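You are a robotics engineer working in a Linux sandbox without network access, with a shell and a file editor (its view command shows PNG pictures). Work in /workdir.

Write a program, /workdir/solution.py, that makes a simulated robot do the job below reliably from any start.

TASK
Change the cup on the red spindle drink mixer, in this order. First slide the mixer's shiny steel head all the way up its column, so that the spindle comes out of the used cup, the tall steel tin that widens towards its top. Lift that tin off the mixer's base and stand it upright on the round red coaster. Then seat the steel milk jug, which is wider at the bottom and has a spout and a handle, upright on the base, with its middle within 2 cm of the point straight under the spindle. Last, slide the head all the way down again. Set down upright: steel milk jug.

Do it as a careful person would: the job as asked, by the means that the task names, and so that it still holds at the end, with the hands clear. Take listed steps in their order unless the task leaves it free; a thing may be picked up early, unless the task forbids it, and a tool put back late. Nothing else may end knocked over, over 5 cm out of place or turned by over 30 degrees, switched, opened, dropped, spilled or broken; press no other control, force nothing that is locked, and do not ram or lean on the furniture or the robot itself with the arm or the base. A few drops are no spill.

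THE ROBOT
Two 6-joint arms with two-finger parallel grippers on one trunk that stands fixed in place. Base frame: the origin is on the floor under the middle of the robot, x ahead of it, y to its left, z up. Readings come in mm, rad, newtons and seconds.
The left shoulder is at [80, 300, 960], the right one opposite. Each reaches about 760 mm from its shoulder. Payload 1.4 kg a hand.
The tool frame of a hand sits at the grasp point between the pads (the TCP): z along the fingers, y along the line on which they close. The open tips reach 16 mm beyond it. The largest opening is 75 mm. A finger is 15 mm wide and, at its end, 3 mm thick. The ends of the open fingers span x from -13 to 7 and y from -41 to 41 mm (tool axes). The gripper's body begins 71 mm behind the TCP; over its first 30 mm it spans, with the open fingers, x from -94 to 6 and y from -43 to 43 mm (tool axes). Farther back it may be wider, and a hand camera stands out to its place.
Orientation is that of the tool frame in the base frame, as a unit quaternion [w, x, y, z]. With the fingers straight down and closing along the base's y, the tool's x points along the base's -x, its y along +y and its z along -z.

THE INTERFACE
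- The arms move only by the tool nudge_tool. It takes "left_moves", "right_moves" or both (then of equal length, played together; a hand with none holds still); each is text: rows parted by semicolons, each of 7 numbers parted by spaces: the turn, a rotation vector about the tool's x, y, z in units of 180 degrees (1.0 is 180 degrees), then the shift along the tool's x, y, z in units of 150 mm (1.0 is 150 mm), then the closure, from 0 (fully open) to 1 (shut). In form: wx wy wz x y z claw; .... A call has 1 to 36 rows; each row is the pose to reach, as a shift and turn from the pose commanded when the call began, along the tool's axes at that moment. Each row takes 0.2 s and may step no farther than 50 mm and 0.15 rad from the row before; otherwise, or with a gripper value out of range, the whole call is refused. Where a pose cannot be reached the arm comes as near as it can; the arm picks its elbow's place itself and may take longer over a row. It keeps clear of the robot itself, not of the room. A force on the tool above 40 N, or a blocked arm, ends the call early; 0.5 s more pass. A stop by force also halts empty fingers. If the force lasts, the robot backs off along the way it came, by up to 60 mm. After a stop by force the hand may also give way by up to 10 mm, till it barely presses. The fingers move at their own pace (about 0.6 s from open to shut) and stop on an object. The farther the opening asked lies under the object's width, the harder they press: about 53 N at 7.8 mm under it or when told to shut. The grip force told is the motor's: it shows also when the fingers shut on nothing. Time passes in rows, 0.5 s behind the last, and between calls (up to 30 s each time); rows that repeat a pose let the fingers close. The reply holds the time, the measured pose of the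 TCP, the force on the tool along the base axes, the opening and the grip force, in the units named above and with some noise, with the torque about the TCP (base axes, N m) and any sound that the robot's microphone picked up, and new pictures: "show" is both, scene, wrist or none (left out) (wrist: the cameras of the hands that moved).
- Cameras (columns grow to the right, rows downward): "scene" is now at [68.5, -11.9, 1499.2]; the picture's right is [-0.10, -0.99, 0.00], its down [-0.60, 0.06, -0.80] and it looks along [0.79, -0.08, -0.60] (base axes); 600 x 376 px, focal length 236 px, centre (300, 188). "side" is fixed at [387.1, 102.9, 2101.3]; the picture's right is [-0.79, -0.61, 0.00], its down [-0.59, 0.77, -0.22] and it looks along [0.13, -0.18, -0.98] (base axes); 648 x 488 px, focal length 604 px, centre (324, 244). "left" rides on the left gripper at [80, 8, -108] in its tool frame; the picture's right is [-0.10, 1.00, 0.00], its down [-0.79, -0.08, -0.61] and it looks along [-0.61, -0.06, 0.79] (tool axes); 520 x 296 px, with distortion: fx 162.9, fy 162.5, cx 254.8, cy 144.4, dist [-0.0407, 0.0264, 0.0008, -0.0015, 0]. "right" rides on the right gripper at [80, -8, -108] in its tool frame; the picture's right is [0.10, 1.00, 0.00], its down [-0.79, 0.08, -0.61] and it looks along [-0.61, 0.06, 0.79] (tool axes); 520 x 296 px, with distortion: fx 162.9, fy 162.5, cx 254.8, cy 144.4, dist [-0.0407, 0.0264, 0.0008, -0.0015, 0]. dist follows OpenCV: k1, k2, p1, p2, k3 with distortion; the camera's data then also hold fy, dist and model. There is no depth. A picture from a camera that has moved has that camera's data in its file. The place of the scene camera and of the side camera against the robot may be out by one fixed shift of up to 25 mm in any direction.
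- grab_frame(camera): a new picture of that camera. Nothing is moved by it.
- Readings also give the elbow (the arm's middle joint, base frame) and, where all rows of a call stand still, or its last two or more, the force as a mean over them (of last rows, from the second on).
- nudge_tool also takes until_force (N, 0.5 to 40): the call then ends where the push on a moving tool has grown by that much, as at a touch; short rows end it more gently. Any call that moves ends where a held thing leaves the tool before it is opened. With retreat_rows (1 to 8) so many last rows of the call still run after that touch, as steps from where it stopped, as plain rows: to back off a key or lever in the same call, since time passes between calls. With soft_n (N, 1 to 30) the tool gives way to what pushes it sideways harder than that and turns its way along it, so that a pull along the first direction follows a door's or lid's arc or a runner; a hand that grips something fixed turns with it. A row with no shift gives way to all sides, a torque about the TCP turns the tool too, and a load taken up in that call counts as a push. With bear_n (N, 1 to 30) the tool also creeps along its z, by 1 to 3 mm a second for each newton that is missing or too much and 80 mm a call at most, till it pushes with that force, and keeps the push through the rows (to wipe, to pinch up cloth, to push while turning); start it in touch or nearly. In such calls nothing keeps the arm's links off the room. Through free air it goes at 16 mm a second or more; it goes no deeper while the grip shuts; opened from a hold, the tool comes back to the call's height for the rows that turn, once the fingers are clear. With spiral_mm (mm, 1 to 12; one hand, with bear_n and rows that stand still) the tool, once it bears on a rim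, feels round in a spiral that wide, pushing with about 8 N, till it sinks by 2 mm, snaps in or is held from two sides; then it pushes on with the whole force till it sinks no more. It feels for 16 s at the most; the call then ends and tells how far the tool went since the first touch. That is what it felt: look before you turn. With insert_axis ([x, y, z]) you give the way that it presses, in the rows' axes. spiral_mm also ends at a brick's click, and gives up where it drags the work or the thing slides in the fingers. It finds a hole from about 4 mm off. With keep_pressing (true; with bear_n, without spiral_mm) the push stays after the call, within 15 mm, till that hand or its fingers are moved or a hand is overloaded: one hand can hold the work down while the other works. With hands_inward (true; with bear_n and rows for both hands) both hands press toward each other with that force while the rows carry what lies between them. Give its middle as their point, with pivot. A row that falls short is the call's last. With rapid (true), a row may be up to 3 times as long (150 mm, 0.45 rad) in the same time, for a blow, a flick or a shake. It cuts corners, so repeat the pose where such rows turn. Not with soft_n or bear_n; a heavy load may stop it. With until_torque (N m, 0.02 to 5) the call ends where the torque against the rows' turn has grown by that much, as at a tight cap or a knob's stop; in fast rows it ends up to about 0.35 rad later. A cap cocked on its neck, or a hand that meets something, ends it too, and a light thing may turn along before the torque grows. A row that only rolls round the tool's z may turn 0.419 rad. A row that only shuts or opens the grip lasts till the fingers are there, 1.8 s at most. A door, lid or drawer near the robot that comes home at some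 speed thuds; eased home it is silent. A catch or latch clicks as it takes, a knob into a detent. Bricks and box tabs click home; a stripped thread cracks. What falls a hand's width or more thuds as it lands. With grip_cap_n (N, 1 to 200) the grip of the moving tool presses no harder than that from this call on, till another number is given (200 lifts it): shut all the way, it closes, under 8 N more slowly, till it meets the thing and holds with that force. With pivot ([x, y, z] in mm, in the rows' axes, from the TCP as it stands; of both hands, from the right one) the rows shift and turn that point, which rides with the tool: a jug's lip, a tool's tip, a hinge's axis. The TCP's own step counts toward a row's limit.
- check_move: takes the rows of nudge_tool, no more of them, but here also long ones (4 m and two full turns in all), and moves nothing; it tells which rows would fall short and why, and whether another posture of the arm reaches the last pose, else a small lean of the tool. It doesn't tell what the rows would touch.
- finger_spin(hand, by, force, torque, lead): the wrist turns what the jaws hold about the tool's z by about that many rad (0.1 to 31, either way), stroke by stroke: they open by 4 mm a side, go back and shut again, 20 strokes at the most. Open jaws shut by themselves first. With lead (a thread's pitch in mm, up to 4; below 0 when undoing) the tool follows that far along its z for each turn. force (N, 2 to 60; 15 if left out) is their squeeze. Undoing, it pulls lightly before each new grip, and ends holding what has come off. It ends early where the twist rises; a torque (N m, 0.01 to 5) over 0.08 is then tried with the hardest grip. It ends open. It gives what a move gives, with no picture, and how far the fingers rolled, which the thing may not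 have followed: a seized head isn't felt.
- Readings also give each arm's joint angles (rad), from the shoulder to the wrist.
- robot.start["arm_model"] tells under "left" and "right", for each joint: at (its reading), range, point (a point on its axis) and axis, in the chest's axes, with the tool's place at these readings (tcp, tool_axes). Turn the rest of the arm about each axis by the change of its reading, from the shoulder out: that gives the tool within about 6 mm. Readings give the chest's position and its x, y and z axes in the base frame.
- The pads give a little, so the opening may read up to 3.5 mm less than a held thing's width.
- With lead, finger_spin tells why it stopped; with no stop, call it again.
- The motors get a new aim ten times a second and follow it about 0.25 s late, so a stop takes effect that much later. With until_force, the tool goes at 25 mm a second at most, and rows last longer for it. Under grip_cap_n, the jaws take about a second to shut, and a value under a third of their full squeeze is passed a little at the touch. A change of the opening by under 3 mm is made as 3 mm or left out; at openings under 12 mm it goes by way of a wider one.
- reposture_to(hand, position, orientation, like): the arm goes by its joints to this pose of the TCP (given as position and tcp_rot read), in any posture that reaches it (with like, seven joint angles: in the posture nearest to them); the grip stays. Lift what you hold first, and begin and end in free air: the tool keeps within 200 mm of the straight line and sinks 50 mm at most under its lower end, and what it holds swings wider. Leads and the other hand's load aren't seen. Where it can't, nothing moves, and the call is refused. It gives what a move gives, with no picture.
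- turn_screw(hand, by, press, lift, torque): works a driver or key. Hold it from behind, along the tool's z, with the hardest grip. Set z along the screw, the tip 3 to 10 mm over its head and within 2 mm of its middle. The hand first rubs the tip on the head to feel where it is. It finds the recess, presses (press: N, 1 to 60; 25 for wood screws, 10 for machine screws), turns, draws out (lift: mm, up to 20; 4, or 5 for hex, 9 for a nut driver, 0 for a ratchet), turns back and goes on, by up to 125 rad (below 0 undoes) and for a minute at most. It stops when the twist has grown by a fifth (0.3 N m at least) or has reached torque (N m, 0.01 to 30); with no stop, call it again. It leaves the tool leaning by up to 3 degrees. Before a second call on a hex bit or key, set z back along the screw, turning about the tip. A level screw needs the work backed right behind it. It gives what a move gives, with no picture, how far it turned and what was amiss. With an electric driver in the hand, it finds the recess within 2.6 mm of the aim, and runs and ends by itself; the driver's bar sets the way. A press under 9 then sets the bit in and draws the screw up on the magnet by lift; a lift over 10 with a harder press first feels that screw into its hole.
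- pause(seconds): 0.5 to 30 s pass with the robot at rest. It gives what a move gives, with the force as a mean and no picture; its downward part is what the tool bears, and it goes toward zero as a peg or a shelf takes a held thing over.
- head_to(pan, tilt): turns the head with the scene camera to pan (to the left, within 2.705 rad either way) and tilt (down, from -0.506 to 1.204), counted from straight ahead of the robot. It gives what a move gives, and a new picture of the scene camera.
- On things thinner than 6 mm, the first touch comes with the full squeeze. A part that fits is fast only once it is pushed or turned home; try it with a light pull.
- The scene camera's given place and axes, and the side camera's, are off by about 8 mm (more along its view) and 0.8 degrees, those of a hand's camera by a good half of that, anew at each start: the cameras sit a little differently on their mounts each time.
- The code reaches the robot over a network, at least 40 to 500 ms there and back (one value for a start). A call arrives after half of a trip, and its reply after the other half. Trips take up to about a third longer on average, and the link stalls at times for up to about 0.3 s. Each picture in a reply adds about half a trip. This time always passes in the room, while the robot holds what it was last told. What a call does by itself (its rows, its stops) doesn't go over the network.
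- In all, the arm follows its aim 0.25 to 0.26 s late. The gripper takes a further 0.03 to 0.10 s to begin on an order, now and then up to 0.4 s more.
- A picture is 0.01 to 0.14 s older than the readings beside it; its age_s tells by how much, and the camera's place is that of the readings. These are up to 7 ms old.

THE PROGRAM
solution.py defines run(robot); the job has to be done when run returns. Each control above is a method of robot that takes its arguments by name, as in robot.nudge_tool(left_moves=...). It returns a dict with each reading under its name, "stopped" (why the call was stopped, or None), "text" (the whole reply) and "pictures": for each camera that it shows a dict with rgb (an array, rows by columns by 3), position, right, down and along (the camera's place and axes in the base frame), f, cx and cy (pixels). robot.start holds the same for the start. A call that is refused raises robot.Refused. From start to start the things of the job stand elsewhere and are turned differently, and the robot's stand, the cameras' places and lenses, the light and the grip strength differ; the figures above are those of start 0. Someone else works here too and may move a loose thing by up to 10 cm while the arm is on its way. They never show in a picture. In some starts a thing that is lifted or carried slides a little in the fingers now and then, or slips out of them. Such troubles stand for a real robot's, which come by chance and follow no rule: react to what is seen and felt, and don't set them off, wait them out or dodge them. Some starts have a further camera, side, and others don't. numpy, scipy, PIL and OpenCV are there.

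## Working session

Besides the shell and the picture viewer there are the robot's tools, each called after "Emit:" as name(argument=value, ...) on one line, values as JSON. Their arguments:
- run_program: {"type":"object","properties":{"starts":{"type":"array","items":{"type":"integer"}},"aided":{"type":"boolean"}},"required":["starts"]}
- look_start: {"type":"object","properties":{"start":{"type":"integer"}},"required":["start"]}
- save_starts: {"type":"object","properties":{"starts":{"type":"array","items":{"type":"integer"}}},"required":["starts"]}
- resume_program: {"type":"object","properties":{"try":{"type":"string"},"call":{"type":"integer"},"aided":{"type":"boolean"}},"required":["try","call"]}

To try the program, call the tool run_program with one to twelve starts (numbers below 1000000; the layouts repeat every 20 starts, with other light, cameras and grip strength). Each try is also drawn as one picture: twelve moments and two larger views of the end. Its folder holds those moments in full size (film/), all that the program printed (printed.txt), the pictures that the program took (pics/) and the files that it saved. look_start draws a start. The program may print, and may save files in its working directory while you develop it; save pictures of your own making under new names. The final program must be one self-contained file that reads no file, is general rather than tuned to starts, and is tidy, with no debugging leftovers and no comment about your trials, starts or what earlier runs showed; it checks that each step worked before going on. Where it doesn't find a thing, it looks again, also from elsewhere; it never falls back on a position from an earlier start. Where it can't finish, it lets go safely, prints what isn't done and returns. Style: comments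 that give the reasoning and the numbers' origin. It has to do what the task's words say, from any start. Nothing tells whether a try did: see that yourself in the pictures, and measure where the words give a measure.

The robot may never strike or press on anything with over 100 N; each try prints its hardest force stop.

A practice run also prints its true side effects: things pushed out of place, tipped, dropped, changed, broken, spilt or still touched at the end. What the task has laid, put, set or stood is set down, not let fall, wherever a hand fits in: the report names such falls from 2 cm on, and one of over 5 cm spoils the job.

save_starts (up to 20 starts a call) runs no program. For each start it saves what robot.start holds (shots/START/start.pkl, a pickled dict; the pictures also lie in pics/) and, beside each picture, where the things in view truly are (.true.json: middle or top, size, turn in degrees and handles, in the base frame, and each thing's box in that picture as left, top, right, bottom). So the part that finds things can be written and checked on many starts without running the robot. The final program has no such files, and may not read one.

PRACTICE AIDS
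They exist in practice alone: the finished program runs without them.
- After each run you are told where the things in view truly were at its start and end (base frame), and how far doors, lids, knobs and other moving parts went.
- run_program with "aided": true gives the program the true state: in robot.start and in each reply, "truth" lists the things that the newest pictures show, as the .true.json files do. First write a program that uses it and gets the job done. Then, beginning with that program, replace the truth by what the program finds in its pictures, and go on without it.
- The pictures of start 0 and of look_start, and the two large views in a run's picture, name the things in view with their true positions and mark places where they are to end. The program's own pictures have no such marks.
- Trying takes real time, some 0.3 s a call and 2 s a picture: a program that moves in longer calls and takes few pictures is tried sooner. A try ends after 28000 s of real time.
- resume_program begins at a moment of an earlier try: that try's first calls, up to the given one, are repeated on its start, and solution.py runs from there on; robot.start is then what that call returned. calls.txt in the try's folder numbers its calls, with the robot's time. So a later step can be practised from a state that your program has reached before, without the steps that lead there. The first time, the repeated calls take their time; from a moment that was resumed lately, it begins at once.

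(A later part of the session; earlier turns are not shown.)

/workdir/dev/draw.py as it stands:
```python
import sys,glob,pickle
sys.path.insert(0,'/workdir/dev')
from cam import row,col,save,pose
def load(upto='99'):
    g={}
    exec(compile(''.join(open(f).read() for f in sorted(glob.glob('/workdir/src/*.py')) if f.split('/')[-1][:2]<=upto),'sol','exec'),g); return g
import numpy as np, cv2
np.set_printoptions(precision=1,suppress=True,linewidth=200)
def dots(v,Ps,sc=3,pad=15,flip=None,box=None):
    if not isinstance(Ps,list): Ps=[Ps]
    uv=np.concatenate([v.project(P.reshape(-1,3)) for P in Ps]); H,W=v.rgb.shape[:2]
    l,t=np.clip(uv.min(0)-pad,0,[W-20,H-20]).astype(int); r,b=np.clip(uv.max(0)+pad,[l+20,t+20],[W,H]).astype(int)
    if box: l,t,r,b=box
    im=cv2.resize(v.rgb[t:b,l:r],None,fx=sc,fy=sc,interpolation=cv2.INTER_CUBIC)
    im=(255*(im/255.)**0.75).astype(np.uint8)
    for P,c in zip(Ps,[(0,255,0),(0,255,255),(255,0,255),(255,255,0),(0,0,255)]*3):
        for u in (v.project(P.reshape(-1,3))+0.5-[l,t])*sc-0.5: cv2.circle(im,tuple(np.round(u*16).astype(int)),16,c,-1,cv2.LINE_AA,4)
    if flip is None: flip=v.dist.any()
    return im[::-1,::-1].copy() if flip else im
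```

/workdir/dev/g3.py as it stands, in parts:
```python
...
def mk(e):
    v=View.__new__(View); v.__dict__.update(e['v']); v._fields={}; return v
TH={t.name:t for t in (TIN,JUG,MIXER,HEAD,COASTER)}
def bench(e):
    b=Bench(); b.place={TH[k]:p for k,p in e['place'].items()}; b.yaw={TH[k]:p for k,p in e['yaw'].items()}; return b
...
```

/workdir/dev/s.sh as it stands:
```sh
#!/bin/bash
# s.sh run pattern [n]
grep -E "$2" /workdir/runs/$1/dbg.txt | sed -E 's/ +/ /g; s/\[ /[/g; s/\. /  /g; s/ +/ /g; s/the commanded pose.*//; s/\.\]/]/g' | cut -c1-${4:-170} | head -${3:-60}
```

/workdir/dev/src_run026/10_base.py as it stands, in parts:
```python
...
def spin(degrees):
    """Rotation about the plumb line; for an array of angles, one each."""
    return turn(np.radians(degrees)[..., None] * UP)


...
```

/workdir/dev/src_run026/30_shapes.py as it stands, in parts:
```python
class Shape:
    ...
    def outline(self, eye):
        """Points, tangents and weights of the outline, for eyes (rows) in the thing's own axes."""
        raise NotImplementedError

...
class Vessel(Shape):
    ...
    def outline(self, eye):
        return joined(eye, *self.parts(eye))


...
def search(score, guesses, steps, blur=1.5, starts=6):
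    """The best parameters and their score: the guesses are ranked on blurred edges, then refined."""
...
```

Emit:
run_program(starts=[214,118,204,103], aided=true)

```text
start 214: the program ran to its end; ended at 644 s after 279 calls; force stops 0; side effects: none; picture: runs/027_start214/film.png
truly, at the start (base frame, mm): mixer head middle [734.0, -190.0, 1215.0], slid to -0.0 (shut 0.0, open 120.0); mixing tin middle [720.0, -190.0, 985.0], turned 0.0 degrees; cork coaster middle [607.0, 223.0, 902.0], turned -49.0 degrees; steel milk jug middle [584.0, 67.0, 955.0], turned 0.0 degrees; drink mixer base top [720.0, -190.0, 920.0], turned -90.0 degrees; mixer spindle middle [720.0, -190.0, 1038.0], turned to 0.0 degrees (shut 0.0, open 360.0); drink mixer middle [755.0, -190.0, 1116.0], turned -90.0 degrees; rocks glass middle [830.0, 210.0, 943.0], turned 0.0 degrees
truly, at the end (base frame, mm): mixer head middle [734.0, -190.0, 1215.0], slid to -0.0 (shut 0.0, open 120.0); mixing tin middle [609.0, 223.0, 970.0], turned 57.0 degrees; cork coaster middle [607.0, 223.0, 902.0], turned -49.0 degrees; steel milk jug middle [730.0, -191.0, 975.0], turned -4.0 degrees; drink mixer base top [720.0, -190.0, 920.0], turned -90.0 degrees; mixer spindle middle [720.0, -190.0, 1038.0], turned to 0.0 degrees (shut 0.0, open 360.0)
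truly, parts that move: mixer head slides from 0 (shut) to 120 (open) mm: -0 at the start, -0 to 120 on the way, -0 at the end; mixer spindle turns from 0 (shut) to 360 (open) degrees: 0 at the start, 0 to 0 on the way, 0 at the end; mixer speed knob turns from 0 (shut) to 120 (open) degrees: 0 at the start, 0 to 0 on the way, 0 at the end; garnish drawer slides from 0 (shut) to 400 (open) mm: 0 at the start, 0 to 0 on the way, 0 at the end; press ram slides from 0 (shut) to 75 (open) mm: -0 at the start, -0 to -0 on the way, -0 at the end
Done.

start 118: the program ran to its end; ended at 599 s after 254 calls; force stops 0; side effects: none; picture: runs/027_start118/film.png
truly, at the start (base frame, mm): mixer head middle [734.0, -240.0, 1215.0], slid to -0.0 (shut 0.0, open 120.0); mixing tin middle [720.0, -240.0, 985.0], turned 0.0 degrees; cork coaster middle [681.0, 168.0, 902.0], turned 32.0 degrees; steel milk jug middle [624.0, -14.0, 955.0], turned 0.0 degrees; drink mixer base top [720.0, -240.0, 920.0], turned -90.0 degrees; mixer spindle middle [720.0, -240.0, 1038.0], turned to 0.0 degrees (shut 0.0, open 360.0); drink mixer middle [755.0, -240.0, 1116.0], turned -90.0 degrees
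truly, at the end (base frame, mm): mixer head middle [734.0, -240.0, 1215.0], slid to -0.0 (shut 0.0, open 120.0); mixing tin middle [677.0, 171.0, 970.0], turned 54.0 degrees; cork coaster middle [681.0, 168.0, 902.0], turned 32.0 degrees; steel milk jug middle [732.0, -242.0, 975.0], turned -6.0 degrees; drink mixer base top [720.0, -240.0, 920.0], turned -90.0 degrees
truly, parts that move: mixer head slides from 0 (shut) to 120 (open) mm: -0 at the start, -0 to 120 on the way, -0 at the end; mixer spindle turns from 0 (shut) to 360 (open) degrees: 0 at the start, 0 to 0 on the way, -0 at the end; mixer speed knob turns from 0 (shut) to 120 (open) degrees: 0 at the start, 0 to 0 on the way, 0 at the end; garnish drawer slides from 0 (shut) to 400 (open) mm: 0 at the start, 0 to 0 on the way, 0 at the end; press ram slides from 0 (shut) to 75 (open) mm: -0 at the start, -0 to -0 on the way, -0 at the end; ice crusher crank turns from 0 (shut) to 360 (open) degrees: -0 at the start, -0 to -0 on the way, -0 at the end
Trouble: the left hand's camera doesn't show the tin where it stood.
Trouble: the right hand's camera doesn't show the jug where it stood.
Done.

start 204: the program ran to its end; ended at 570 s after 255 calls; force stops 0; side effects: none; picture: runs/027_start204/film.png
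truly, at the start (base frame, mm): mixer head middle [684.0, -190.0, 1215.0], slid to -0.0 (shut 0.0, open 120.0); mixing tin middle [670.0, -190.0, 985.0], turned 0.0 degrees; cork coaster middle [549.0, 314.0, 902.0], turned 12.0 degrees; steel milk jug middle [531.0, 86.0, 955.0], turned 0.0 degrees; drink mixer base top [670.0, -190.0, 920.0], turned -90.0 degrees; mixer spindle middle [670.0, -190.0, 1038.0], turned to 0.0 degrees (shut 0.0, open 360.0); mixer speed knob middle [760.0, -245.0, 933.0], turned to 0.0 degrees (shut 0.0, open 120.0); drink mixer middle [705.0, -190.0, 1116.0], turned -90.0 degrees; rocks glass middle [780.0, 210.0, 943.0], turned 0.0 degrees; garnish drawer middle [692.0, 24.0, 751.0], slid to 0.0 (shut 0.0, open 400.0); rocks glass middle [800.0, 430.0, 943.0], turned 0.0 degrees
truly, at the end (base frame, mm): mixer head middle [684.0, -190.0, 1215.0], slid to -0.0 (shut 0.0, open 120.0); mixing tin middle [547.0, 311.0, 970.0], turned 69.0 degrees; cork coaster middle [549.0, 314.0, 902.0], turned 12.0 degrees; steel milk jug middle [689.0, -189.0, 975.0], turned 16.0 degrees; drink mixer base top [670.0, -190.0, 920.0], turned -90.0 degrees; mixer spindle middle [670.0, -190.0, 1038.0], turned to -0.0 degrees (shut 0.0, open 360.0)
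truly, parts that move: mixer head slides from 0 (shut) to 120 (open) mm: -0 at the start, -0 to 120 on the way, -0 at the end; mixer spindle turns from 0 (shut) to 360 (open) degrees: 0 at the start, 0 to 0 on the way, -0 at the end; mixer speed knob turns from 0 (shut) to 120 (open) degrees: 0 at the start, 0 to 0 on the way, 0 at the end; garnish drawer slides from 0 (shut) to 400 (open) mm: 0 at the start, 0 to 0 on the way, 0 at the end; press ram slides from 0 (shut) to 75 (open) mm: -0 at the start, -0 to -0 on the way, -0 at the end
Trouble: the left hand's camera doesn't show the jug where it stood.
Done.

start 103: the program ran to its end; ended at 613 s after 274 calls; force stops 0; side effects: none; picture: runs/027_start103/film.png
truly, at the start (base frame, mm): mixer head middle [684.0, -240.0, 1215.0], slid to -0.0 (shut 0.0, open 120.0); mixing tin middle [670.0, -240.0, 985.0], turned 0.0 degrees; cork coaster middle [535.0, 252.0, 902.0], turned -80.0 degrees; steel milk jug middle [594.0, 44.0, 955.0], turned 0.0 degrees; drink mixer base top [670.0, -240.0, 920.0], turned -90.0 degrees; mixer spindle middle [670.0, -240.0, 1038.0], turned to 0.0 degrees (shut 0.0, open 360.0); mixer speed knob middle [760.0, -295.0, 933.0], turned to 0.0 degrees (shut 0.0, open 120.0); drink mixer middle [705.0, -240.0, 1116.0], turned -90.0 degrees; rocks glass middle [780.0, 160.0, 943.0], turned 0.0 degrees; rocks glass middle [800.0, 380.0, 943.0], turned 0.0 degrees; garnish drawer middle [692.0, -26.0, 751.0], slid to 0.0 (shut 0.0, open 400.0)
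truly, at the end (base frame, mm): mixer head middle [684.0, -240.0, 1215.0], slid to -0.0 (shut 0.0, open 120.0); mixing tin middle [542.0, 259.0, 970.0], turned 23.0 degrees; cork coaster middle [535.0, 252.0, 902.0], turned -80.0 degrees; steel milk jug middle [680.0, -243.0, 975.0], turned -10.0 degrees; drink mixer base top [670.0, -240.0, 920.0], turned -90.0 degrees; mixer spindle middle [670.0, -240.0, 1038.0], turned to 0.0 degrees (shut 0.0, open 360.0)
truly, parts that move: mixer head slides from 0 (shut) to 120 (open) mm: -0 at the start, -0 to 120 on the way, -0 at the end; mixer spindle turns from 0 (shut) to 360 (open) degrees: 0 at the start, 0 to 0 on the way, 0 at the end; mixer speed knob turns from 0 (shut) to 120 (open) degrees: 0 at the start, 0 to 0 on the way, 0 at the end; garnish drawer slides from 0 (shut) to 400 (open) mm: 0 at the start, 0 to 0 on the way, 0 at the end; press ram slides from 0 (shut) to 75 (open) mm: -0 at the start, -0 to -0 on the way, -0 at the end
Trouble: the left hand is held up 20 mm from its aim.
Trouble: the tin has slid in the fingers.
Done.
```

```bash
cd /workdir; cat > dev/st.py <<'E'
import re,glob,sys,numpy as np
np.set_printoptions(precision=1,suppress=True,linewidth=200)
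M=[];E=[];H=[]
for f in sorted(glob.glob(f'/workdir/runs/{sys.argv[1]}_start*/dbg.txt')):
    prev=None
    for l in open(f):
        m=re.search(r'step foot \[([^\]]*)\] op ([\d.]+) miss \[([^\]]*)\].*T\[([^\]]*)\] tilt (\d+)',l)
        if 'grip' in l: prev=None
        if m:
            b,ms,t=(np.array(m.group(k).split(),float) for k in (1,3,4))
            if prev is not None and np.hypot(*(b+ms-prev)[:2])>6: M.append(ms); E.append(b-t); H.append(t[2]-(b+ms)[2])
            prev=b+ms
M,E,H=map(np.array,(M,E,H)); q=[1,5,25,50,75,95,99]
print(len(M)); 
for k in range(3): print('miss','xyz'[k],np.percentile(M[:,k],q),' err',np.percentile(E[:,k],q))
print('true-aim z',np.percentile(H,q))
E
python3 dev/st.py 027; dev/s.sh 027_start214 'step|grip|PLAN|HANG|AIM' 200 150 | sed -n 34,80p
```

```text
220
miss x [-3.7 -1.9 -0.7 -0.1  0.5  1.9  2.5]  err [-18.6 -16.9  -5.3  -1.6   0.7   7.9   9.3]
miss y [-2.3 -1.8 -0.6  0.   0.5  1.2  2. ]  err [-5.4 -4.1 -1.   0.8  2.7  6.5  8.2]
miss z [-7.5 -3.5 -1.1 -0.4  0.3  3.1  6.6]  err [-1.7 -1.1 -0.1  0.8  1.8  3.1  4. ]
true-aim z [-8.8 -4.  -2.   0.   1.   2.   7.8]
244.4 95 step foot [696.8 -220.5 918.3] op 6.6 miss [-6.8 0.5 -8.3] trim [-1.6 0.2 -13.1] go -++--- T[690 -219 919] tilt 3 yaw 14.0
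245.9 96 step foot [696.6 -219.7 918.1] op 6.6 miss [-6.6 -0.3 -8.1] trim [-4.4 0.1 -20.4] go -+++-- T[690 -219 919] tilt 3 yaw 14.0
247.3 97 step foot [696.3 -219.5 917.9] op 6.6 miss [-6.3 -0.5 -7.9] trim [-6.3 -0 -25.8] go -+++-- T[690 -219 919] tilt 3 yaw 14.0
248.9 98 step foot [696.2 -219.8 917.7] op 6.6 miss [-6.2 -0.2 -7.7] trim [-8.1 0 -31.1] go -+++-- T[690 -219 919] tilt 3 yaw 14.0
248.9 98 AIM [690 -220 900] true goal [607 223 905]
250.3 99 step foot [694 -219.2 917 ] op 6.6 miss [2.1 -0.6 -4.3] trim [-4.5 -0.1 -27.5] go -+-+-- T[689 -219 919] tilt 2 yaw 14.0
253.9 101 grip 28.0 27.6 0.2 T[691 -219 920] tilt 0 yaw 14.0 T[694 3.8 900 ] tilt 0 yaw -3.0
265.8 107 PLAN tin right -1 30 -10.0 [555.9 28.6 900 ] 30.0 spare 6 cost 1400/3289
279.2 109 PLAN tin right -1 25 -10.0 [555.9 28.6 900 ] 30.0 spare 6 cost 1717/3606
302.8 120 grip 0 9.1 57.0 T[690 -220 919] tilt 2 yaw 19.0 T[694 3.8 900 ] tilt 0 yaw -3.0
304.8 121 step foot [694.8 -220.3 923.2] op 7.0 miss [-3.8 1.2 6.8] trim [1.2 -0.9 -12.4] go ++-+++ T[700 -222 917] tilt 6 yaw 11.0
306.3 122 step foot [691.8 -219.2 923.3] op 7.0 miss [-0.8 0.1 6.7] trim [-1.7 -1.4 5.7] go +--+++ T[698 -223 917] tilt 5 yaw 11.0
307.8 123 step foot [689.1 -220.1 923.5] op 7.0 miss [2 0.9 6.5] trim [-3 -1.2 4 ] go +-++++ T[695 -223 917] tilt 5 yaw 11.0
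309.2 124 step foot [687.1 -220.8 925.6] op 7.0 miss [3.9 1.6 4.4] trim [-0.1 -0.3 13 ] go +--+++ T[693 -224 919] tilt 5 yaw 11.0
309.2 125 HANG [0 -0.3 -2.1 -0.5 -6.6 20.1] bend [0.8 -4 -1.4] handle 10 T[693 -224 919] tilt 5 yaw 11.0
312.4 126 step foot [702.3 -208.4 932.1] op 7.0 miss [1.5 2.1 -2.1] trim [0.6 1 11.5] go +--+++ T[695 -208 928] tilt 6 yaw 11.0
314.3 127 step foot [705 -190.6 928.7] op 7.0 miss [-0 0.6 1.3] trim [2.6 1.5 -1 ] go ++-+++ T[697 -191 925] tilt 6 yaw 11.0
316.0 128 step foot [702.5 -175.6 929.5] op 7.0 miss [-1.3 0.6 0.5] trim [2 2.4 -0.9] go ++-+-- T[694 -176 926] tilt 6 yaw 13.0
318.0 129 step foot [690.1 -162 927.2] op 7.0 miss [-0.1 -1.8 2.8] trim [-0.7 0.9 9.9] go +-+--- T[682 -162 923] tilt 6 yaw 18.0
319.7 130 step foot [674.1 -159.5 930.1] op 7.0 miss [0.9 -0.5 -0.1] trim [-0.2 0.7 9.9] go +-+--- T[666 -158 927] tilt 6 yaw 21.0
323.6 132 step foot [660.8 -161 930.4] op 7.0 miss [-0.8 1 -0.4] trim [-0.5 -0.1 9.6] go +-+-+- T[652 -161 927] tilt 6 yaw 21.0
325.3 133 step foot [644.7 -161.8 930.4] op 7.0 miss [0.3 1.8 -0.4] trim [-0.4 1.3 9.3] go +-+-++ T[637 -163 928] tilt 6 yaw 21.0
326.9 134 step foot [629.8 -160.7 930.9] op 7.0 miss [0.2 0.7 -0.9] trim [-0.4 1.7 8.7] go +-+-++ T[622 -162 928] tilt 6 yaw 21.0
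328.6 135 step foot [615.2 -160.3 930.9] op 7.0 miss [-0.2 0.3 -0.9] trim [-0.5 1.6 7.9] go +-+-++ T[607 -162 929] tilt 6 yaw 21.0
330.7 136 step foot [599.1 -155.6 909.1] op 7.0 miss [0.9 -0.7 0.9] trim [-0.2 1.4 8.6] go +-+-++ T[592 -157 907] tilt 6 yaw 21.0
332.6 137 step foot [584.9 -144 911.1] op 7.0 miss [0.1 -1 -1.1] trim [0.3 1 7.9] go +-+-++ T[577 -146 909] tilt 6 yaw 21.0
336.8 139 step foot [574.1 -129.8 909.9] op 7.0 miss [-0.4 -0.2 0.1] trim [0.3 1 8.1] go +-+-++ T[567 -131 908] tilt 6 yaw 21.0
338.4 140 step foot [569.6 -115.4 910.6] op 7.0 miss [0.4 0.4 -0.6] trim [3.2 1.9 1.2] go ++-+++ T[563 -117 909] tilt 7 yaw 21.0
340.1 141 step foot [570.2 -99.9 910.1] op 7.0 miss [-0.2 -0.1 -0.1] trim [3.1 1.8 1.1] go ++-+++ T[563 -102 908] tilt 7 yaw 21.0
341.8 142 step foot [570.5 -85.7 910 ] op 7.0 miss [-0.5 0.7 -0 ] trim [2.7 2.4 1.1] go ++-+++ T[564 -88 908] tilt 7 yaw 21.0
343.5 143 step foot [569.8 -69.5 910.1] op 7.0 miss [0.2 -0.5 -0.1] trim [2.7 2.1 1.1] go ++-+++ T[563 -71 908] tilt 7 yaw 21.0
345.2 144 step foot [570.3 -55.6 909.7] op 7.0 miss [-0.3 0.6 0.3] trim [2.7 2.4 1.3] go ++-+++ T[564 -57 907] tilt 7 yaw 21.0
349.4 146 step foot [569.5 -40.6 909.1] op 7.0 miss [0.5 0.6 0.9] trim [2.9 3.5 1.6] go ++-+-- T[563 -42 906] tilt 7 yaw 23.0
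351.9 147 step foot [571.4 -25.3 911.3] op 7.0 miss [-1.4 0.3 -1.3] trim [4.5 1.3 2.2] go -+---- T[562 -26 908] tilt 6 yaw 31.0
354.2 148 step foot [570.3 -10.6 909.5] op 7.0 miss [-0.3 0.6 0.5] trim [4.6 1.5 2.4] go -+---- T[560 -12 906] tilt 6 yaw 38.0
356.0 149 step foot [571 5.2 911.3] op 7.0 miss [-1 -0.2 -1.3] trim [1.4 4 0.1] go ++-+-- T[562 1 909] tilt 6 yaw 41.0
357.6 150 step foot [570.1 21.5 910.5] op 7.0 miss [-0.1 -1.5 -0.5] trim [1.8 3.3 -0.2] go ++-+-- T[561 17 908] tilt 6 yaw 43.0
360.1 151 step foot [570.3 34.4 910.8] op 7.0 miss [-0.3 0.6 -0.8] trim [3.1 0.7 -0.7] go -+-+-- T[559 32 908] tilt 6 yaw 51.0
361.5 153 HANG [0.5 -0.6 -2.7 -0.2 -6.9 20.1] bend [0.6 -3.7 -1.4] handle 50 T[559 32 908] tilt 6 yaw 51.0
366.8 155 step foot [570.5 35.2 910.6] op 7.0 miss [-0.5 -0.2 -0.6] trim [2.5 0.3 -1.2] go -+-+-- T[565 34 908] tilt 6 yaw 51.0
366.8 155 AIM [570 35 900] true goal [607 223 905]
368.3 156 step foot [570.7 34.4 905.1] op 7.0 miss [-0.1 0.8 0.5] trim [0.2 -0.4 7.3] go --+--- T[565 33 902] tilt 6 yaw 51.0
369.8 157 step foot [570.2 34.9 900.3] op 7.0 miss [0.3 0.3 -0.2] trim [0.3 -0.3 7.1] go --+--- T[565 33 897] tilt 6 yaw 51.0
371.3 158 step foot [573.1 34.6 900.3] op 7.0 miss [-2.5 0.6 -5 ] trim [0.2 -0.9 3.5] go --+-+- T[567 33 897] tilt 6 yaw 51.0
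374.4 160 grip 28.0 28.0 0.4 T[575 34 900] tilt 0 yaw 47.0 T[694 3.8 900 ] tilt 0 yaw -3.0
386.3 166 PLAN tin left 1 45 -20.0 None -10.0 spare 6 cost 388/388
397.4 168 PLAN tin left 1 45 -20.0 None -10.0 spare 6 cost 388/388
```

```bash
cd /workdir; for s in 118 204 103; do echo == $s; dev/s.sh 027_start$s '!!|END|PLAN' 60 170 | uniq -f2; done; dev/s.sh 027_start204 '.' 900 170 | awk '$2>=196 && $2<=245' | grep -v step | head -40
```

```text
== 118
101.2 30 PLAN jug right 0 20 10.0 [696.4 -64.3 900 ] 20.0 spare 6 cost 162/2362
189.2 70 PLAN tin right -1 25 -10.0 [576.4 -79.3 900 ] 20.0 spare 6 cost 1886/4077
199.6 72 PLAN tin right -1 25 -10.0 [576.4 -79.3 900 ] 20.0 spare 6 cost 1871/4061
285.6 119 PLAN tin left 1 30 -20.0 None -10.0 spare 6 cost 785/785
296.6 121 PLAN tin left 1 30 -20.0 None -10.0 spare 6 cost 728/728
311.9 126 !! MOVED mixing tin [9 79 0] yaw 28.0 tilt 0 L [-22.6 43.3 136.5] R [-279.2 -302 145.6]
313.0 128 !! TROUBLE in align the left hand's camera doesn't show the tin where it stood
320.7 131 PLAN tin left 1 35 -30.0 None 10.0 spare 6 cost 502/590
331.7 133 PLAN tin left 1 30 -30.0 None -10.0 spare 6 cost 596/596
410.4 175 PLAN jug right 0 20 20.0 None 0.0 spare 6 cost 691/695
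419.0 177 PLAN jug right 0 20 20.0 None 0.0 spare 6 cost 696/700
434.6 184 !! TROUBLE in align the right hand's camera doesn't show the jug where it stood
442.7 187 PLAN jug right 0 20 20.0 None 0.0 spare 6 cost 691/695
578.5 247 !! call nudge_tool None ['heard: thud']
599.1 254 END tin [-4 3] jug axis [-3.9 -0.3] box [12 -2] worst 12.2 head -0.0 cpu 133
== 204
 92.4 30 PLAN jug left 0 20 -20.0 [633.2 -32.5 900 ] -20.0 spare 6 cost 679/2922
121.3 35 !! MOVED steel milk jug [4 -86 0] yaw 0.0 tilt 0 L [-49.1 7 116.6] R [-224.3 -455.5 164.2]
121.3 36 !! TROUBLE in align the left hand's camera doesn't show the jug where it stood
127.2 39 PLAN jug right 0 20 10.0 [633.2 -32.5 900 ] 30.0 spare 6 cost 202/2417
147.5 41 PLAN jug right 0 20 10.0 [633.2 -32.5 900 ] 30.0 spare 6 cost 218/2442
208.9 78 PLAN tin right -1 35 0.0 [513.2 -2.5 900 ] 30.0 spare 6 cost 1139/3173
220.6 80 PLAN tin right -1 35 0.0 [513.2 -2.5 900 ] 30.0 spare 6 cost 1161/3194
299.1 124 PLAN tin left 1 45 -30.0 None 0.0 spare 6 cost 532/533
392.4 177 PLAN jug right 0 20 30.0 None 10.0 spare 6 cost 709/709
401.6 179 PLAN jug right 0 20 20.0 None 10.0 spare 6 cost 697/697
479.9 227 PLAN jug right 0 20 10.0 None 10.0 spare 6 cost 358/358
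570.2 255 END tin [-2 -3] jug axis [3.6 -3.4] box [19 1] worst 19.0 head -0.0 cpu 155
== 103
 82.8 29 PLAN jug left 0 20 -20.0 [627.3 -59.3 900 ] -20.0 spare 6 cost 155/2427
105.5 31 PLAN jug left 0 20 -20.0 [627.3 -14.3 900 ] -20.0 spare 6 cost 158/2428
127.1 43 !! MOVED steel milk jug [-1 -6 3] yaw -1.0 tilt 11 L [-57.2 8.6 73.7] R [-271.2 -422.4 143.9]
132.8 47 !! MOVED steel milk jug [12 -7 0] yaw 1.0 tilt 17 L [-17.4 -7.4 73 ] R [-271.2 -417.3 141.9]
135.3 49 !! TROUBLE in take the left hand is held up 20 mm from its aim
136.8 50 !! MOVED steel milk jug [-13 12 -5] yaw 5.0 tilt 0 L [-28.1 2.1 77.6] R [-283.3 -414.3 143.9]
147.7 55 PLAN jug right 0 20 20.0 [627.3 -29.3 900 ] 30.0 spare 6 cost 143/2380
186.4 66 !! MOVED steel milk jug [7 5 0] yaw 15.0 tilt 0 L [-257.6 321.9 170.2] R [-11.6 -3.1 51.8]
235.9 94 PLAN tin right -1 30 0.0 [507.3 0.7 900 ] 30.0 spare 6 cost 1161/3128
246.3 96 PLAN tin right -1 30 0.0 [507.3 0.7 900 ] 30.0 spare 6 cost 1173/3141
303.9 126 !! TROUBLE in step the tin has slid in the fingers
319.6 135 PLAN tin left 1 35 -30.0 None -10.0 spare 6 cost 802/804
330.9 137 PLAN tin left 1 30 -30.0 None -10.0 spare 6 cost 851/853
442.9 201 PLAN jug right 0 20 20.0 None 0.0 spare 6 cost 737/740
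452.5 203 PLAN jug right 0 20 30.0 None 0.0 spare 6 cost 736/739
592.0 267 !! call nudge_tool None ['heard: thud']
612.3 274 END tin [7 7] jug axis [-5.8 -0.2] box [10 -3] worst 10.4 head -0.0 cpu 139
429.0 196 grip 0 71.5 51.4 T[547 311 905] tilt 0 yaw 69.0 T[647.6 -21 900 ] tilt 0 yaw 26.0
432.2 199 HANG [3.1 -0.2 -1.8 0.2 1 5 ] bend [1.2 3.4 1.4] handle 25 T[646.6 -21 905 ] tilt 1 yaw 26.0
456.4 213 HANG [3.1 0.5 -1.8 -0.7 1.4 6.8] bend [1.2 3.5 1.6] handle 17 T[663.6 -194.4 932 ] tilt 0 yaw 16.0
461.2 214 HELD shift [1.6 15.7 3.9] was mid [661.4 -191.4 985.9] T[663.6 -194.4 932 ] tilt 0 yaw 16.0
462.8 215 AIM [662.4 -192.4 920 ] true goal [670 -190 920]
470.0 221 grip 75.0 75.1 0.1 T[547 311 905] tilt 0 yaw 69.0 T[673.6 -193.4 920 ] tilt 0 yaw 16.0
472.6 222 let_go foot [603.7 -203.7 952.7] op 75.1 trim [0 0 0] T[673.6 -193.4 920 ] tilt 0 yaw 16.0
474.6 224 disp ['mixer'] [-4.9 0.6 -2 ] 0.50
474.6 224 align right shift [-3.4 16.3 1.7] bend [2.1 2.8 0.5] true shift [-10.2 8.8 1.7] mount [3.5 4.2 -2.8]
474.6 224 find jug 45 [665.9 -200.9 920 ] 0.37 err [-0.9 0.1 0 ] T[673.6 -193.4 920 ] tilt 0 yaw 16.0
474.6 224 YAW 29 margin 0.036 T[673.6 -193.4 920 ] tilt 0 yaw 16.0
479.9 227 YAW 17 margin 0.069 T[673.6 -193.4 920 ] tilt 0 yaw 16.0
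479.9 227 SURVEY frame [-6.8 -7.5 0 ] yaw 0.2 lift 120 tin [543.5 308 ] e[3.3 4.6] jug [665.9 -200.9] e[-0.9 0.1] coaster [542.5 311.5] e[0.3 5 ] jugyaw 17
479.9 227 PLAN jug right 0 20 10.0 None 10.0 spare 6 cost 358/358
488.6 229 disp ['mixer'] [-4.7 -0.4 -0.3] 0.52
488.6 229 align right shift [-8.1 15.9 1.4] bend [2.2 3.2 0.2] true shift [-14.9 8.3 1.4] mount [3.5 4.2 -2.8]
488.6 229 find jug 45 [665.4 -200.4 920 ] 0.37 err [-1.4 0.6 0 ] T[673.6 -193.4 920 ] tilt 0 yaw 16.0
488.6 229 YAW 23 margin 0.052 T[673.6 -193.4 920 ] tilt 0 yaw 16.0
494.2 232 YAW 17 margin 0.070 T[673.6 -193.4 920 ] tilt 0 yaw 16.0
494.2 232 SURVEY frame [-6.8 -7.5 0 ] yaw 0.2 lift 120 tin [543.5 308 ] e[3.3 4.6] jug [665.7 -200.6] e[-1.2 0.4] coaster [542.5 311.5] e[0.3 5 ] jugyaw 17
494.2 232 PLAN jug right 0 20 10.0 None 10.0 spare 6 cost 358/358
504.6 234 disp ['mixer'] [3.6 1.3 0.2] 0.51
504.6 234 align right shift [-4.5 17.1 1.6] bend [1.9 2.9 0.5] true shift [-11.2 9.6 1.6] mount [3.5 4.2 -2.8]
504.6 234 find jug 45 [665.2 -201.1 920 ] 0.40 err [-1.7 -0.1 0 ] T[673.6 -193.4 920 ] tilt 0 yaw 16.0
504.6 234 YAW 11 margin 0.064 T[673.6 -193.4 920 ] tilt 0 yaw 16.0
510.2 237 YAW 17 margin 0.081 T[673.6 -193.4 920 ] tilt 0 yaw 16.0
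510.2 237 SURVEY frame [-6.8 -7.5 0 ] yaw 0.2 lift 120 tin [543.5 308 ] e[3.3 4.6] jug [665.4 -200.9] e[-1.4 0.1] coaster [542.5 311.5] e[0.3 5 ] jugyaw 17
514.9 239 disp ['mixer'] [-1.8 1 0.4] 0.48
514.9 239 align right shift [-6.3 18.1 2 ] bend [2.3 2.6 0.6] true shift [-13 10.6 2 ] mount [3.5 4.2 -2.8]
514.9 239 find jug 45 [665.9 -201.4 920 ] 0.40 err [-0.9 -0.4 0 ] T[673.6 -193.4 920 ] tilt 0 yaw 16.0
514.9 239 YAW 23 margin 0.067 T[673.6 -193.4 920 ] tilt 0 yaw 16.0
520.6 241 disp ["mixer's head", 'mixer'] [4.1 -3.2 2.3] 0.36
520.6 241 align right shift [-2.2 14.9 4.3] bend [0.1 2.3 1.7] true shift [-8.9 7.4 4.5] mount [3.5 4.2 -2.8]
526.3 244 grip 0 9.7 51.0 T[547 311 905] tilt 0 yaw 69.0 T[673.6 -193.4 920 ] tilt 0 yaw 16.0
```

```bash
cd /workdir; dev/s.sh 027_start204 '.' 900 170 | awk '$2>=209 && $2<=221'; echo; dev/s.sh 027_start103 '.' 900 170 | awk '$2>=29 && $2<=50'; echo;  dev/s.sh 027_start118 '.' 900 170 | awk '$2>=177 && $2<=184'
```

```text
452.1 209 step foot [644.1 -160.9 928.7] op 71.5 miss [-0.3 0.9 1.3] trim [-2.1 -1.5 8.7] go --+--- T[644.6 -161.4 928 ] tilt 0 yaw 16.0
453.7 210 step foot [653.2 -175.3 935 ] op 71.5 miss [-0.1 -0.2 -5 ] trim [1.8 -0.4 -2.7] go -+-+-- T[653.5 -176.1 936 ] tilt 1 yaw 15.0
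455.3 211 step foot [661.1 -191.9 930.4] op 71.5 miss [1.2 -0.1 -0.4] trim [2.5 -0.3 -3 ] go -+-+-- T[662.6 -194.4 932 ] tilt 0 yaw 16.0
456.4 213 HANG [3.1 0.5 -1.8 -0.7 1.4 6.8] bend [1.2 3.5 1.6] handle 17 T[663.6 -194.4 932 ] tilt 0 yaw 16.0
461.2 214 HELD shift [1.6 15.7 3.9] was mid [661.4 -191.4 985.9] T[663.6 -194.4 932 ] tilt 0 yaw 16.0
462.8 215 step foot [662.5 -191.7 930.6] op 71.5 miss [-0.1 -0.6 -0.6] trim [1.9 1.3 -3.3] go ++-++- T[672.6 -193.4 932 ] tilt 0 yaw 16.0
462.8 215 AIM [662.4 -192.4 920 ] true goal [670 -190 920]
464.0 216 step foot [662.7 -192.4 925.7] op 71.5 miss [-0.2 0.7 -0.1] trim [0.6 1.3 -8.2] go +++-+- T[672.6 -193.4 927 ] tilt 0 yaw 16.0
465.2 217 step foot [661.3 -191.8 920.5] op 71.5 miss [1.2 0.1 0.2] trim [1 1.1 -8.1] go +++-+- T[671.6 -193.4 922 ] tilt 0 yaw 16.0
466.4 218 step foot [664.1 -191 918.2] op 71.5 miss [-1.6 -0.7 -2.7] trim [0.4 0.7 -10 ] go +++-+- T[673.6 -193.4 920 ] tilt 0 yaw 16.0
467.6 219 step foot [665.2 -191.8 917.7] op 71.5 miss [-2.7 0.1 -4.5] trim [-0.5 0.9 -13.2] go +++-+- T[673.6 -193.4 920 ] tilt 0 yaw 16.0
470.0 221 grip 75.0 75.1 0.1 T[547 311 905] tilt 0 yaw 69.0 T[673.6 -193.4 920 ] tilt 0 yaw 16.0

 82.8 29 PLAN jug left 0 20 -20.0 [627.3 -59.3 900 ] -20.0 spare 6 cost 155/2427
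105.5 31 find jug 30 [556.5 51.5 900 ] 0.43 err [-8.8 6.8 0 ] T[578 44 900] tilt 0 yaw 0.0
105.5 31 YAW 6 margin 0.044 T[578 44 900] tilt 0 yaw 0.0
105.5 31 disp ['jug'] [-0.9 2.5 -3 ] 0.47
105.5 31 align left shift [3.2 7.1 3.5] bend [5.8 4.3 -4 ] true shift [-12.8 10.6 3.5] mount [7 1.5 -10.6]
105.5 31 PLAN jug left 0 20 -20.0 [627.3 -14.3 900 ] -20.0 spare 6 cost 158/2428
111.7 33 find jug 30 [564 49 900] 0.43 err [-1.3 4.3 0 ] T[578 44 900] tilt 0 yaw 0.0
111.7 33 YAW 6 margin 0.074 T[578 44 900] tilt 0 yaw 0.0
111.7 33 disp ['jug'] [4.6 0.4 -1.9] 0.44
111.7 33 align left shift [7.8 7.5 1.6] bend [5.9 4.2 -4 ] true shift [-8.2 11 1.6] mount [6.5 1.2 -9 ]
115.0 35 disp ['jug'] [-2.6 0.6 1.9] 0.33
115.0 35 align left shift [5.2 8.1 3.5] bend [6.2 3.9 -3.7] true shift [-10.8 11.6 3.5] mount [6.2 1.2 -8.6]
115.0 35 hover foot [506.3 72.3 975.6] op 75.1 trim [0 0 0] T[578 44 900] tilt 0 yaw 0.0
123.8 41 disp ['jug'] [0.2 -4.5 0.3] 0.29
127.1 43 !! MOVED steel milk jug [-1 -6 3] yaw -1.0 tilt 11 L [-57.2 8.6 73.7] R [-271.2 -422.4 143.9]
132.8 47 !! MOVED steel milk jug [12 -7 0] yaw 1.0 tilt 17 L [-17.4 -7.4 73 ] R [-271.2 -417.3 141.9]
135.3 49 !! TROUBLE in take the left hand is held up 20 mm from its aim
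136.8 50 !! MOVED steel milk jug [-13 12 -5] yaw 5.0 tilt 0 L [-28.1 2.1 77.6] R [-283.3 -414.3 143.9]

419.0 177 find jug 30 [704.8 -64.9 900 ] 0.37 err [2.1 -1.5 0 ] T[696.3 -74.1 900 ] tilt 0 yaw 11.0
419.0 177 YAW 27 margin 0.047 T[696.3 -74.1 900 ] tilt 0 yaw 11.0
419.0 177 disp ['jug'] [8.3 3.2 -4 ] 0.44
419.0 177 align right shift [1.5 -12.3 -3.3] bend [-1.4 -0.1 -0.4] true shift [7.5 -4.1 -3.3] mount [-1.8 2 2.8]
419.0 177 PLAN jug right 0 20 20.0 None 0.0 spare 6 cost 696/700
426.2 179 disp ['mixer'] [-7.1 -3.1 2 ] 0.60
426.2 179 align right shift [-5.5 -15.4 -1.3] bend [-0.8 0.4 0 ] true shift [0.8 -4.7 -1.3] mount [-1.6 2 2.8]
429.5 181 find jug 30 [700.3 -63.9 900 ] 0.47 err [-2.4 -0.5 0 ] T[696.3 -74.1 900 ] tilt 0 yaw 11.0
429.5 181 YAW 27 margin 0.037 T[696.3 -74.1 900 ] tilt 0 yaw 11.0
429.5 181 disp ['jug'] [0.5 3.4 -1.5] 0.47
429.5 181 align right shift [2 -8.8 -4.8] bend [-1.1 0 -0.3] true shift [8 -0.6 -4.8] mount [-1.5 2 2.8]
434.6 184 disp ['jug'] [-0.8 0.8 0.8] 0.14
434.6 184 find jug 110 [763.8 -53.4 900 ] 0.23 err [61.1 10 0 ] T[696.3 -74.1 900 ] tilt 0 yaw 11.0
434.6 184 !! TROUBLE in align the right hand's camera doesn't show the jug where it stood
```

```bash
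cd /workdir; cat dev/g3.py | head -30; ls runs/027_start103/pics | sed -n 14,24p; python3 - <<'E'
import pickle,numpy as np
np.set_printoptions(precision=1,suppress=True,linewidth=200)
L=pickle.load(open('runs/027_start103/log.pkl','rb'))
for i in range(35,51):
    x=L[i-1]; j=[t for t in x.get('truth') or [] if t['name']=='steel milk jug']
    print(i,x['control'],x['time_s'],x['left_position'],'cmd',x.get('command',[0])[0],x['left_contact_force'],j and (j[0]['centre'],j[0]['tilt'],j[0]['yaw']))
E
```

```text
from draw import *
g=load('79'); globals().update({k:v for k,v in g.items() if not k.startswith('__')})
def mk(e):
    v=View.__new__(View); v.__dict__.update(e['v']); v._fields={}; return v
TH={t.name:t for t in (TIN,JUG,MIXER,HEAD,COASTER)}
def bench(e):
    b=Bench(); b.place={TH[k]:p for k,p in e['place'].items()}; b.yaw={TH[k]:p for k,p in e['yaw'].items()}; return b
if __name__=='__main__':
  for f in sorted(glob.glob('/workdir/runs/016_*/ev.pkl')):
    for e in pickle.load(open(f,'rb')):
        if e['kind']=='disp' and e['things']==['coaster']:
            r=bench(e).displacement(mk(e),[COASTER],e['doubt']); print(f[-14:-7],e['r'][0],'%.2f'%e['r'][1],'->',r[0]-e['r'][0],'%.2f'%r[1])
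012_right.png
035_scene.json
035_scene.png
037_left.json
037_left.png
043_left.json
043_left.png
046_left.json
046_left.png
048_left.json
048_left.png
35 grab 115.0 [543.6, 50.5, 1075.6] cmd 0 [-5.3, 3.0, -4.0] ([594.0, 44.0, 955.0], 0, 0.0)
36 nudge_tool 119.2 [542.7, 63.7, 1035.6] cmd [ 537.1   66.  1026.1] [3.3, -1.2, 2.5] ([594.0, 44.0, 955.0], 0, 0.0)
37 nudge_tool 120.3 [539.9, 66.1, 1034.8] cmd [ 531.7   69.4 1016.9] [4.7, -2.6, 2.3] ([593.0, 44.0, 956.0], 1, 0.0)
38 nudge_tool 121.5 [539.8, 66.2, 1034.3] cmd [ 529.    70.4 1008.4] [2.8, -1.2, 1.4] ([593.0, 44.0, 956.0], 1, 0.0)
39 nudge_tool 122.6 [539.7, 65.9, 1033.8] cmd [ 526.4   71.3 1001.1] [2.8, -0.7, 1.4] ([593.0, 44.0, 956.0], 1, 0.0)
40 nudge_tool 123.8 [536.9, 65.9, 1033.9] cmd [ 523.8   72.4 1001.1] [2.4, -1.5, 0.8] ([592.0, 43.0, 957.0], 2, 0.0)
41 grab 123.8 [536.9, 65.9, 1033.9] cmd 0 [2.4, -1.5, 0.8] ([592.0, 43.0, 957.0], 2, 0.0)
42 nudge_tool 126.0 [532.4, 57.8, 1033.6] cmd [ 521.4   56.2 1005.2] [-2.5, 2.5, 1.4] ([589.0, 40.0, 960.0], 6, -1.0)
43 nudge_tool 127.1 [531.8, 48.6, 1033.7] cmd [ 523.6   47.6 1005.2] [-0.7, 0.6, 2.9] ([588.0, 34.0, 963.0], 11, -1.0)
44 nudge_tool 128.3 [532.9, 48.0, 1033.4] cmd [ 526.5   48.2 1005.2] [-1.1, 1.1, 4.8] ([588.0, 34.0, 963.0], 11, -1.0)
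45 nudge_tool 129.5 [534.2, 48.0, 1033.9] cmd [ 528.4   49.8 1005.2] [-2.4, 2.1, 3.5] ([589.0, 34.0, 963.0], 10, 0.0)
46 nudge_tool 130.6 [534.7, 48.8, 1034.0] cmd [ 528.9   51.5 1005.2] [-3.1, 2.5, 2.5] ([589.0, 35.0, 962.0], 10, 0.0)
47 nudge_tool 132.8 [571.6, 27.6, 1035.0] cmd [566.4  38.1 991.4] [-4.1, 1.0, 3.0] ([601.0, 28.0, 962.0], 17, 1.0)
48 nudge_tool 134.2 [574.1, 34.1, 1036.4] cmd [566.7  48.4 991.4] [-3.4, 1.0, 4.0] ([601.0, 32.0, 961.0], 14, 3.0)
49 nudge_tool 135.3 [573.7, 34.4, 1036.7] cmd [564.8  51.4 991.4] [0.5, -0.7, 3.8] ([601.0, 32.0, 960.0], 14, 3.0)
50 nudge_tool 136.8 [572.9, 34.1, 1037.6] cmd [ 573.7   34.4 1036.7] [-3.7, 2.2, -1.2] ([588.0, 44.0, 955.0], 0, 5.0)
```

```bash
cd /workdir; sed -n 16,30p dev/draw.py; cat > dev/g5.py <<'E'
from g3 import *
run=sys.argv[1]; want=[int(a) for a in sys.argv[2:]]; ims=[]
for e in pickle.load(open(f'/workdir/runs/{run}/ev.pkl','rb')):
    if e['kind']=='disp' and e['i'] in want:
        v=mk(e); b=bench(e); t=TH[e['things'][0]]; R=spin(b.yaw[t])
        def P(sh):
            pl=b.place[t]+sh; return pl+t.outline(((v.eye-pl)@R)[None])[0][0]@R.T
        ims.append(dots(v,[P(e['r'][0])],sc=3,box=(130,0,390,296)))
cv2.imwrite('/tmp/o.png',np.hstack([np.asarray(i) for i in ims])[...,::-1])
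E
python3 dev/g5.py 027_start103 35 41
```

```text
    for P,c in zip(Ps,[(0,255,0),(0,255,255),(255,0,255),(255,255,0),(0,0,255)]*3):
        for u in (v.project(P.reshape(-1,3))+0.5-[l,t])*sc-0.5: cv2.circle(im,tuple(np.round(u*16).astype(int)),16,c,-1,cv2.LINE_AA,4)
    if flip is None: flip=v.dist.any()
    return im[::-1,::-1].copy() if flip else im
```

View /tmp/o.png

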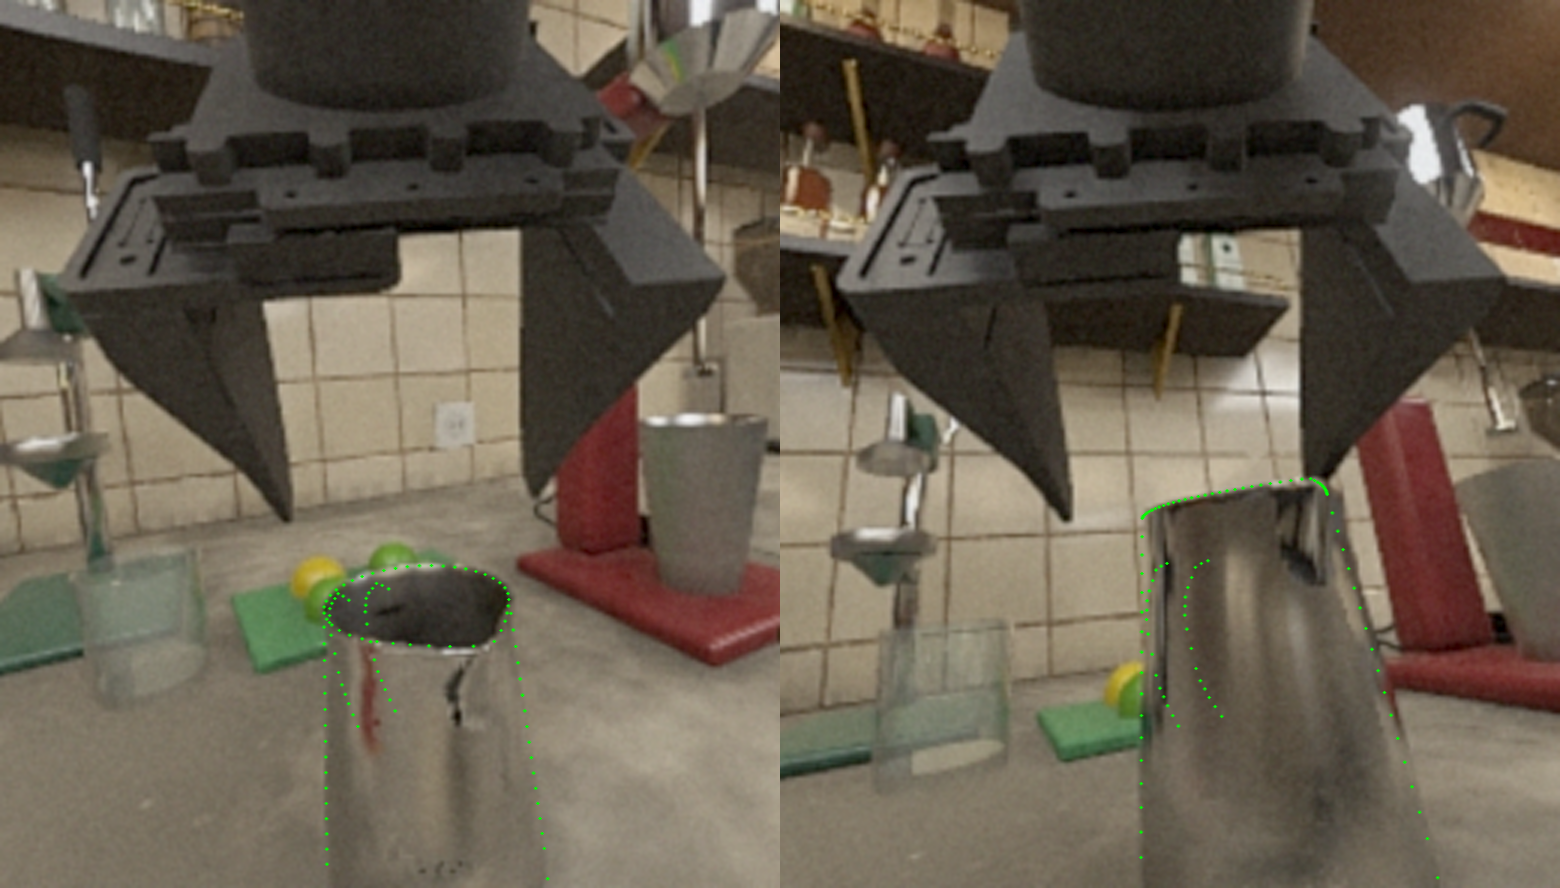

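```bash
cd /workdir; cat > dev/h2.py <<'E'
import re,glob,sys,numpy as np
np.set_printoptions(precision=1,suppress=True,linewidth=200)
v=lambda s:np.array(s.split(),float)
R={}
for f in sorted(glob.glob(f'/workdir/runs/{sys.argv[1]}_start*/dbg.txt')):
    pend=None;kind=None
    for l in open(f):
        m=re.search(r'PLAN (\w+) (\w+) .*?(None|\])',l)
        if m: kind=m.group(1),m.group(2),'goal' if m.group(3)=='None' else 'stop'
        m=re.search(r'HELD shift \[([^\]]*)\] was mid \[([^\]]*)\] T\[([^\]]*)\] tilt (\d+)',l)
        if m: pend=(v(m.group(2))-v(m.group(3)))[:2]; continue
        m=re.search(r'(?:step|check_hold) foot \[([^\]]*)\].*T\[([^\]]*)\] tilt (\d+)',l)
        if m and pend is not None:
            after=(v(m.group(1))-v(m.group(2)))[:2]
            if int(m.group(3))<=3: R.setdefault(kind,[]).append(np.r_[pend,after])
            if len(sys.argv)>2 and kind[2]=='goal': print(f[-14:-8],kind,pend,after,m.group(3))
            pend=None
for k,r in sorted(R.items()):
    r=np.array(r); print(k,len(r),'before mean',r[:,:2].mean(0),'sd',r[:,:2].std(0),'after',r[:,2:].mean(0),'sd',r[:,2:].std(0),'mid sd',((r[:,:2]+r[:,2:])/2).std(0))
E
python3 dev/h2.py '02[2-6]'; python3 dev/h2.py 027 v
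```

```text
('jug', 'left', 'stop') 4 before mean [-2.5 -1.2] sd [3.1 2.4] after [-2.9 -1.3] sd [3.1 1.6] mid sd [3.1 1.9]
('jug', 'right', 'goal') 16 before mean [0.6 1.1] sd [4.5 1.5] after [-0.1 -0.2] sd [4.1 1.9] mid sd [4.  1.4]
('jug', 'right', 'stop') 5 before mean [-1.1  6.8] sd [2.2 1.9] after [-2.6  2.9] sd [0.7 1.9] mid sd [1.4 1.8]
('tin', 'left', 'goal') 17 before mean [-0.7  0.9] sd [3.1 4.7] after [ 0.6 -0.1] sd [2.4 3.6] mid sd [2.3 3.8]
('tin', 'right', 'goal') 1 before mean [0.3 2.7] sd [0. 0.] after [3.6 2.5] sd [0. 0.] mid sd [0. 0.]
('tin', 'right', 'stop') 13 before mean [ 1.4 -1.3] sd [2.8 2.6] after [2.2 0.1] sd [2.9 3.1] mid sd [2.4 2.3]
art103 ('tin', 'left', 'goal') [-2.2  9. ] [3.6 2.4] 5
art103 ('jug', 'right', 'goal') [0. 3.] [0.3 2.1] 1
art118 ('tin', 'left', 'goal') [-1.7  2.3] [ 7. -2.] 2
art118 ('jug', 'right', 'goal') [ 0.5 -4.8] [-0.7 -4.4] 2
art204 ('tin', 'left', 'goal') [-2.1  5. ] [3.6 4.8] 3
art204 ('jug', 'right', 'goal') [-2.2  3. ] [-10.1   1.7] 0
art214 ('tin', 'left', 'goal') [-3.2  1.7] [-1.8 -3.7] 2
art214 ('jug', 'right', 'goal') [3.  1.6] [ 1.5 -1.5] 1
('jug', 'left', 'stop') 1 before mean [-8.4 -4.4] sd [0. 0.] after [-5.1 -0.4] sd [0. 0.] mid sd [0. 0.]
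('jug', 'right', 'goal') 4 before mean [0.3 0.7] sd [1.8 3.2] after [-2.3 -0.5] sd [4.6 2.6] mid sd [3.1 2.9]
('jug', 'right', 'stop') 3 before mean [0.2 1.1] sd [3.4 2.2] after [-1.2  0.5] sd [1.2 0.5] mid sd [2.3 1.4]
('tin', 'left', 'goal') 3 before mean [-2.3  3. ] sd [0.6 1.4] after [ 2.9 -0.3] sd [3.6 3.7] mid sd [2.1 2.6]
('tin', 'right', 'stop') 2 before mean [ 0.5 -0.6] sd [0.2 0.2] after [ 3.9 -0.9] sd [2.3 1.1] mid sd [1.3 0.5]
```

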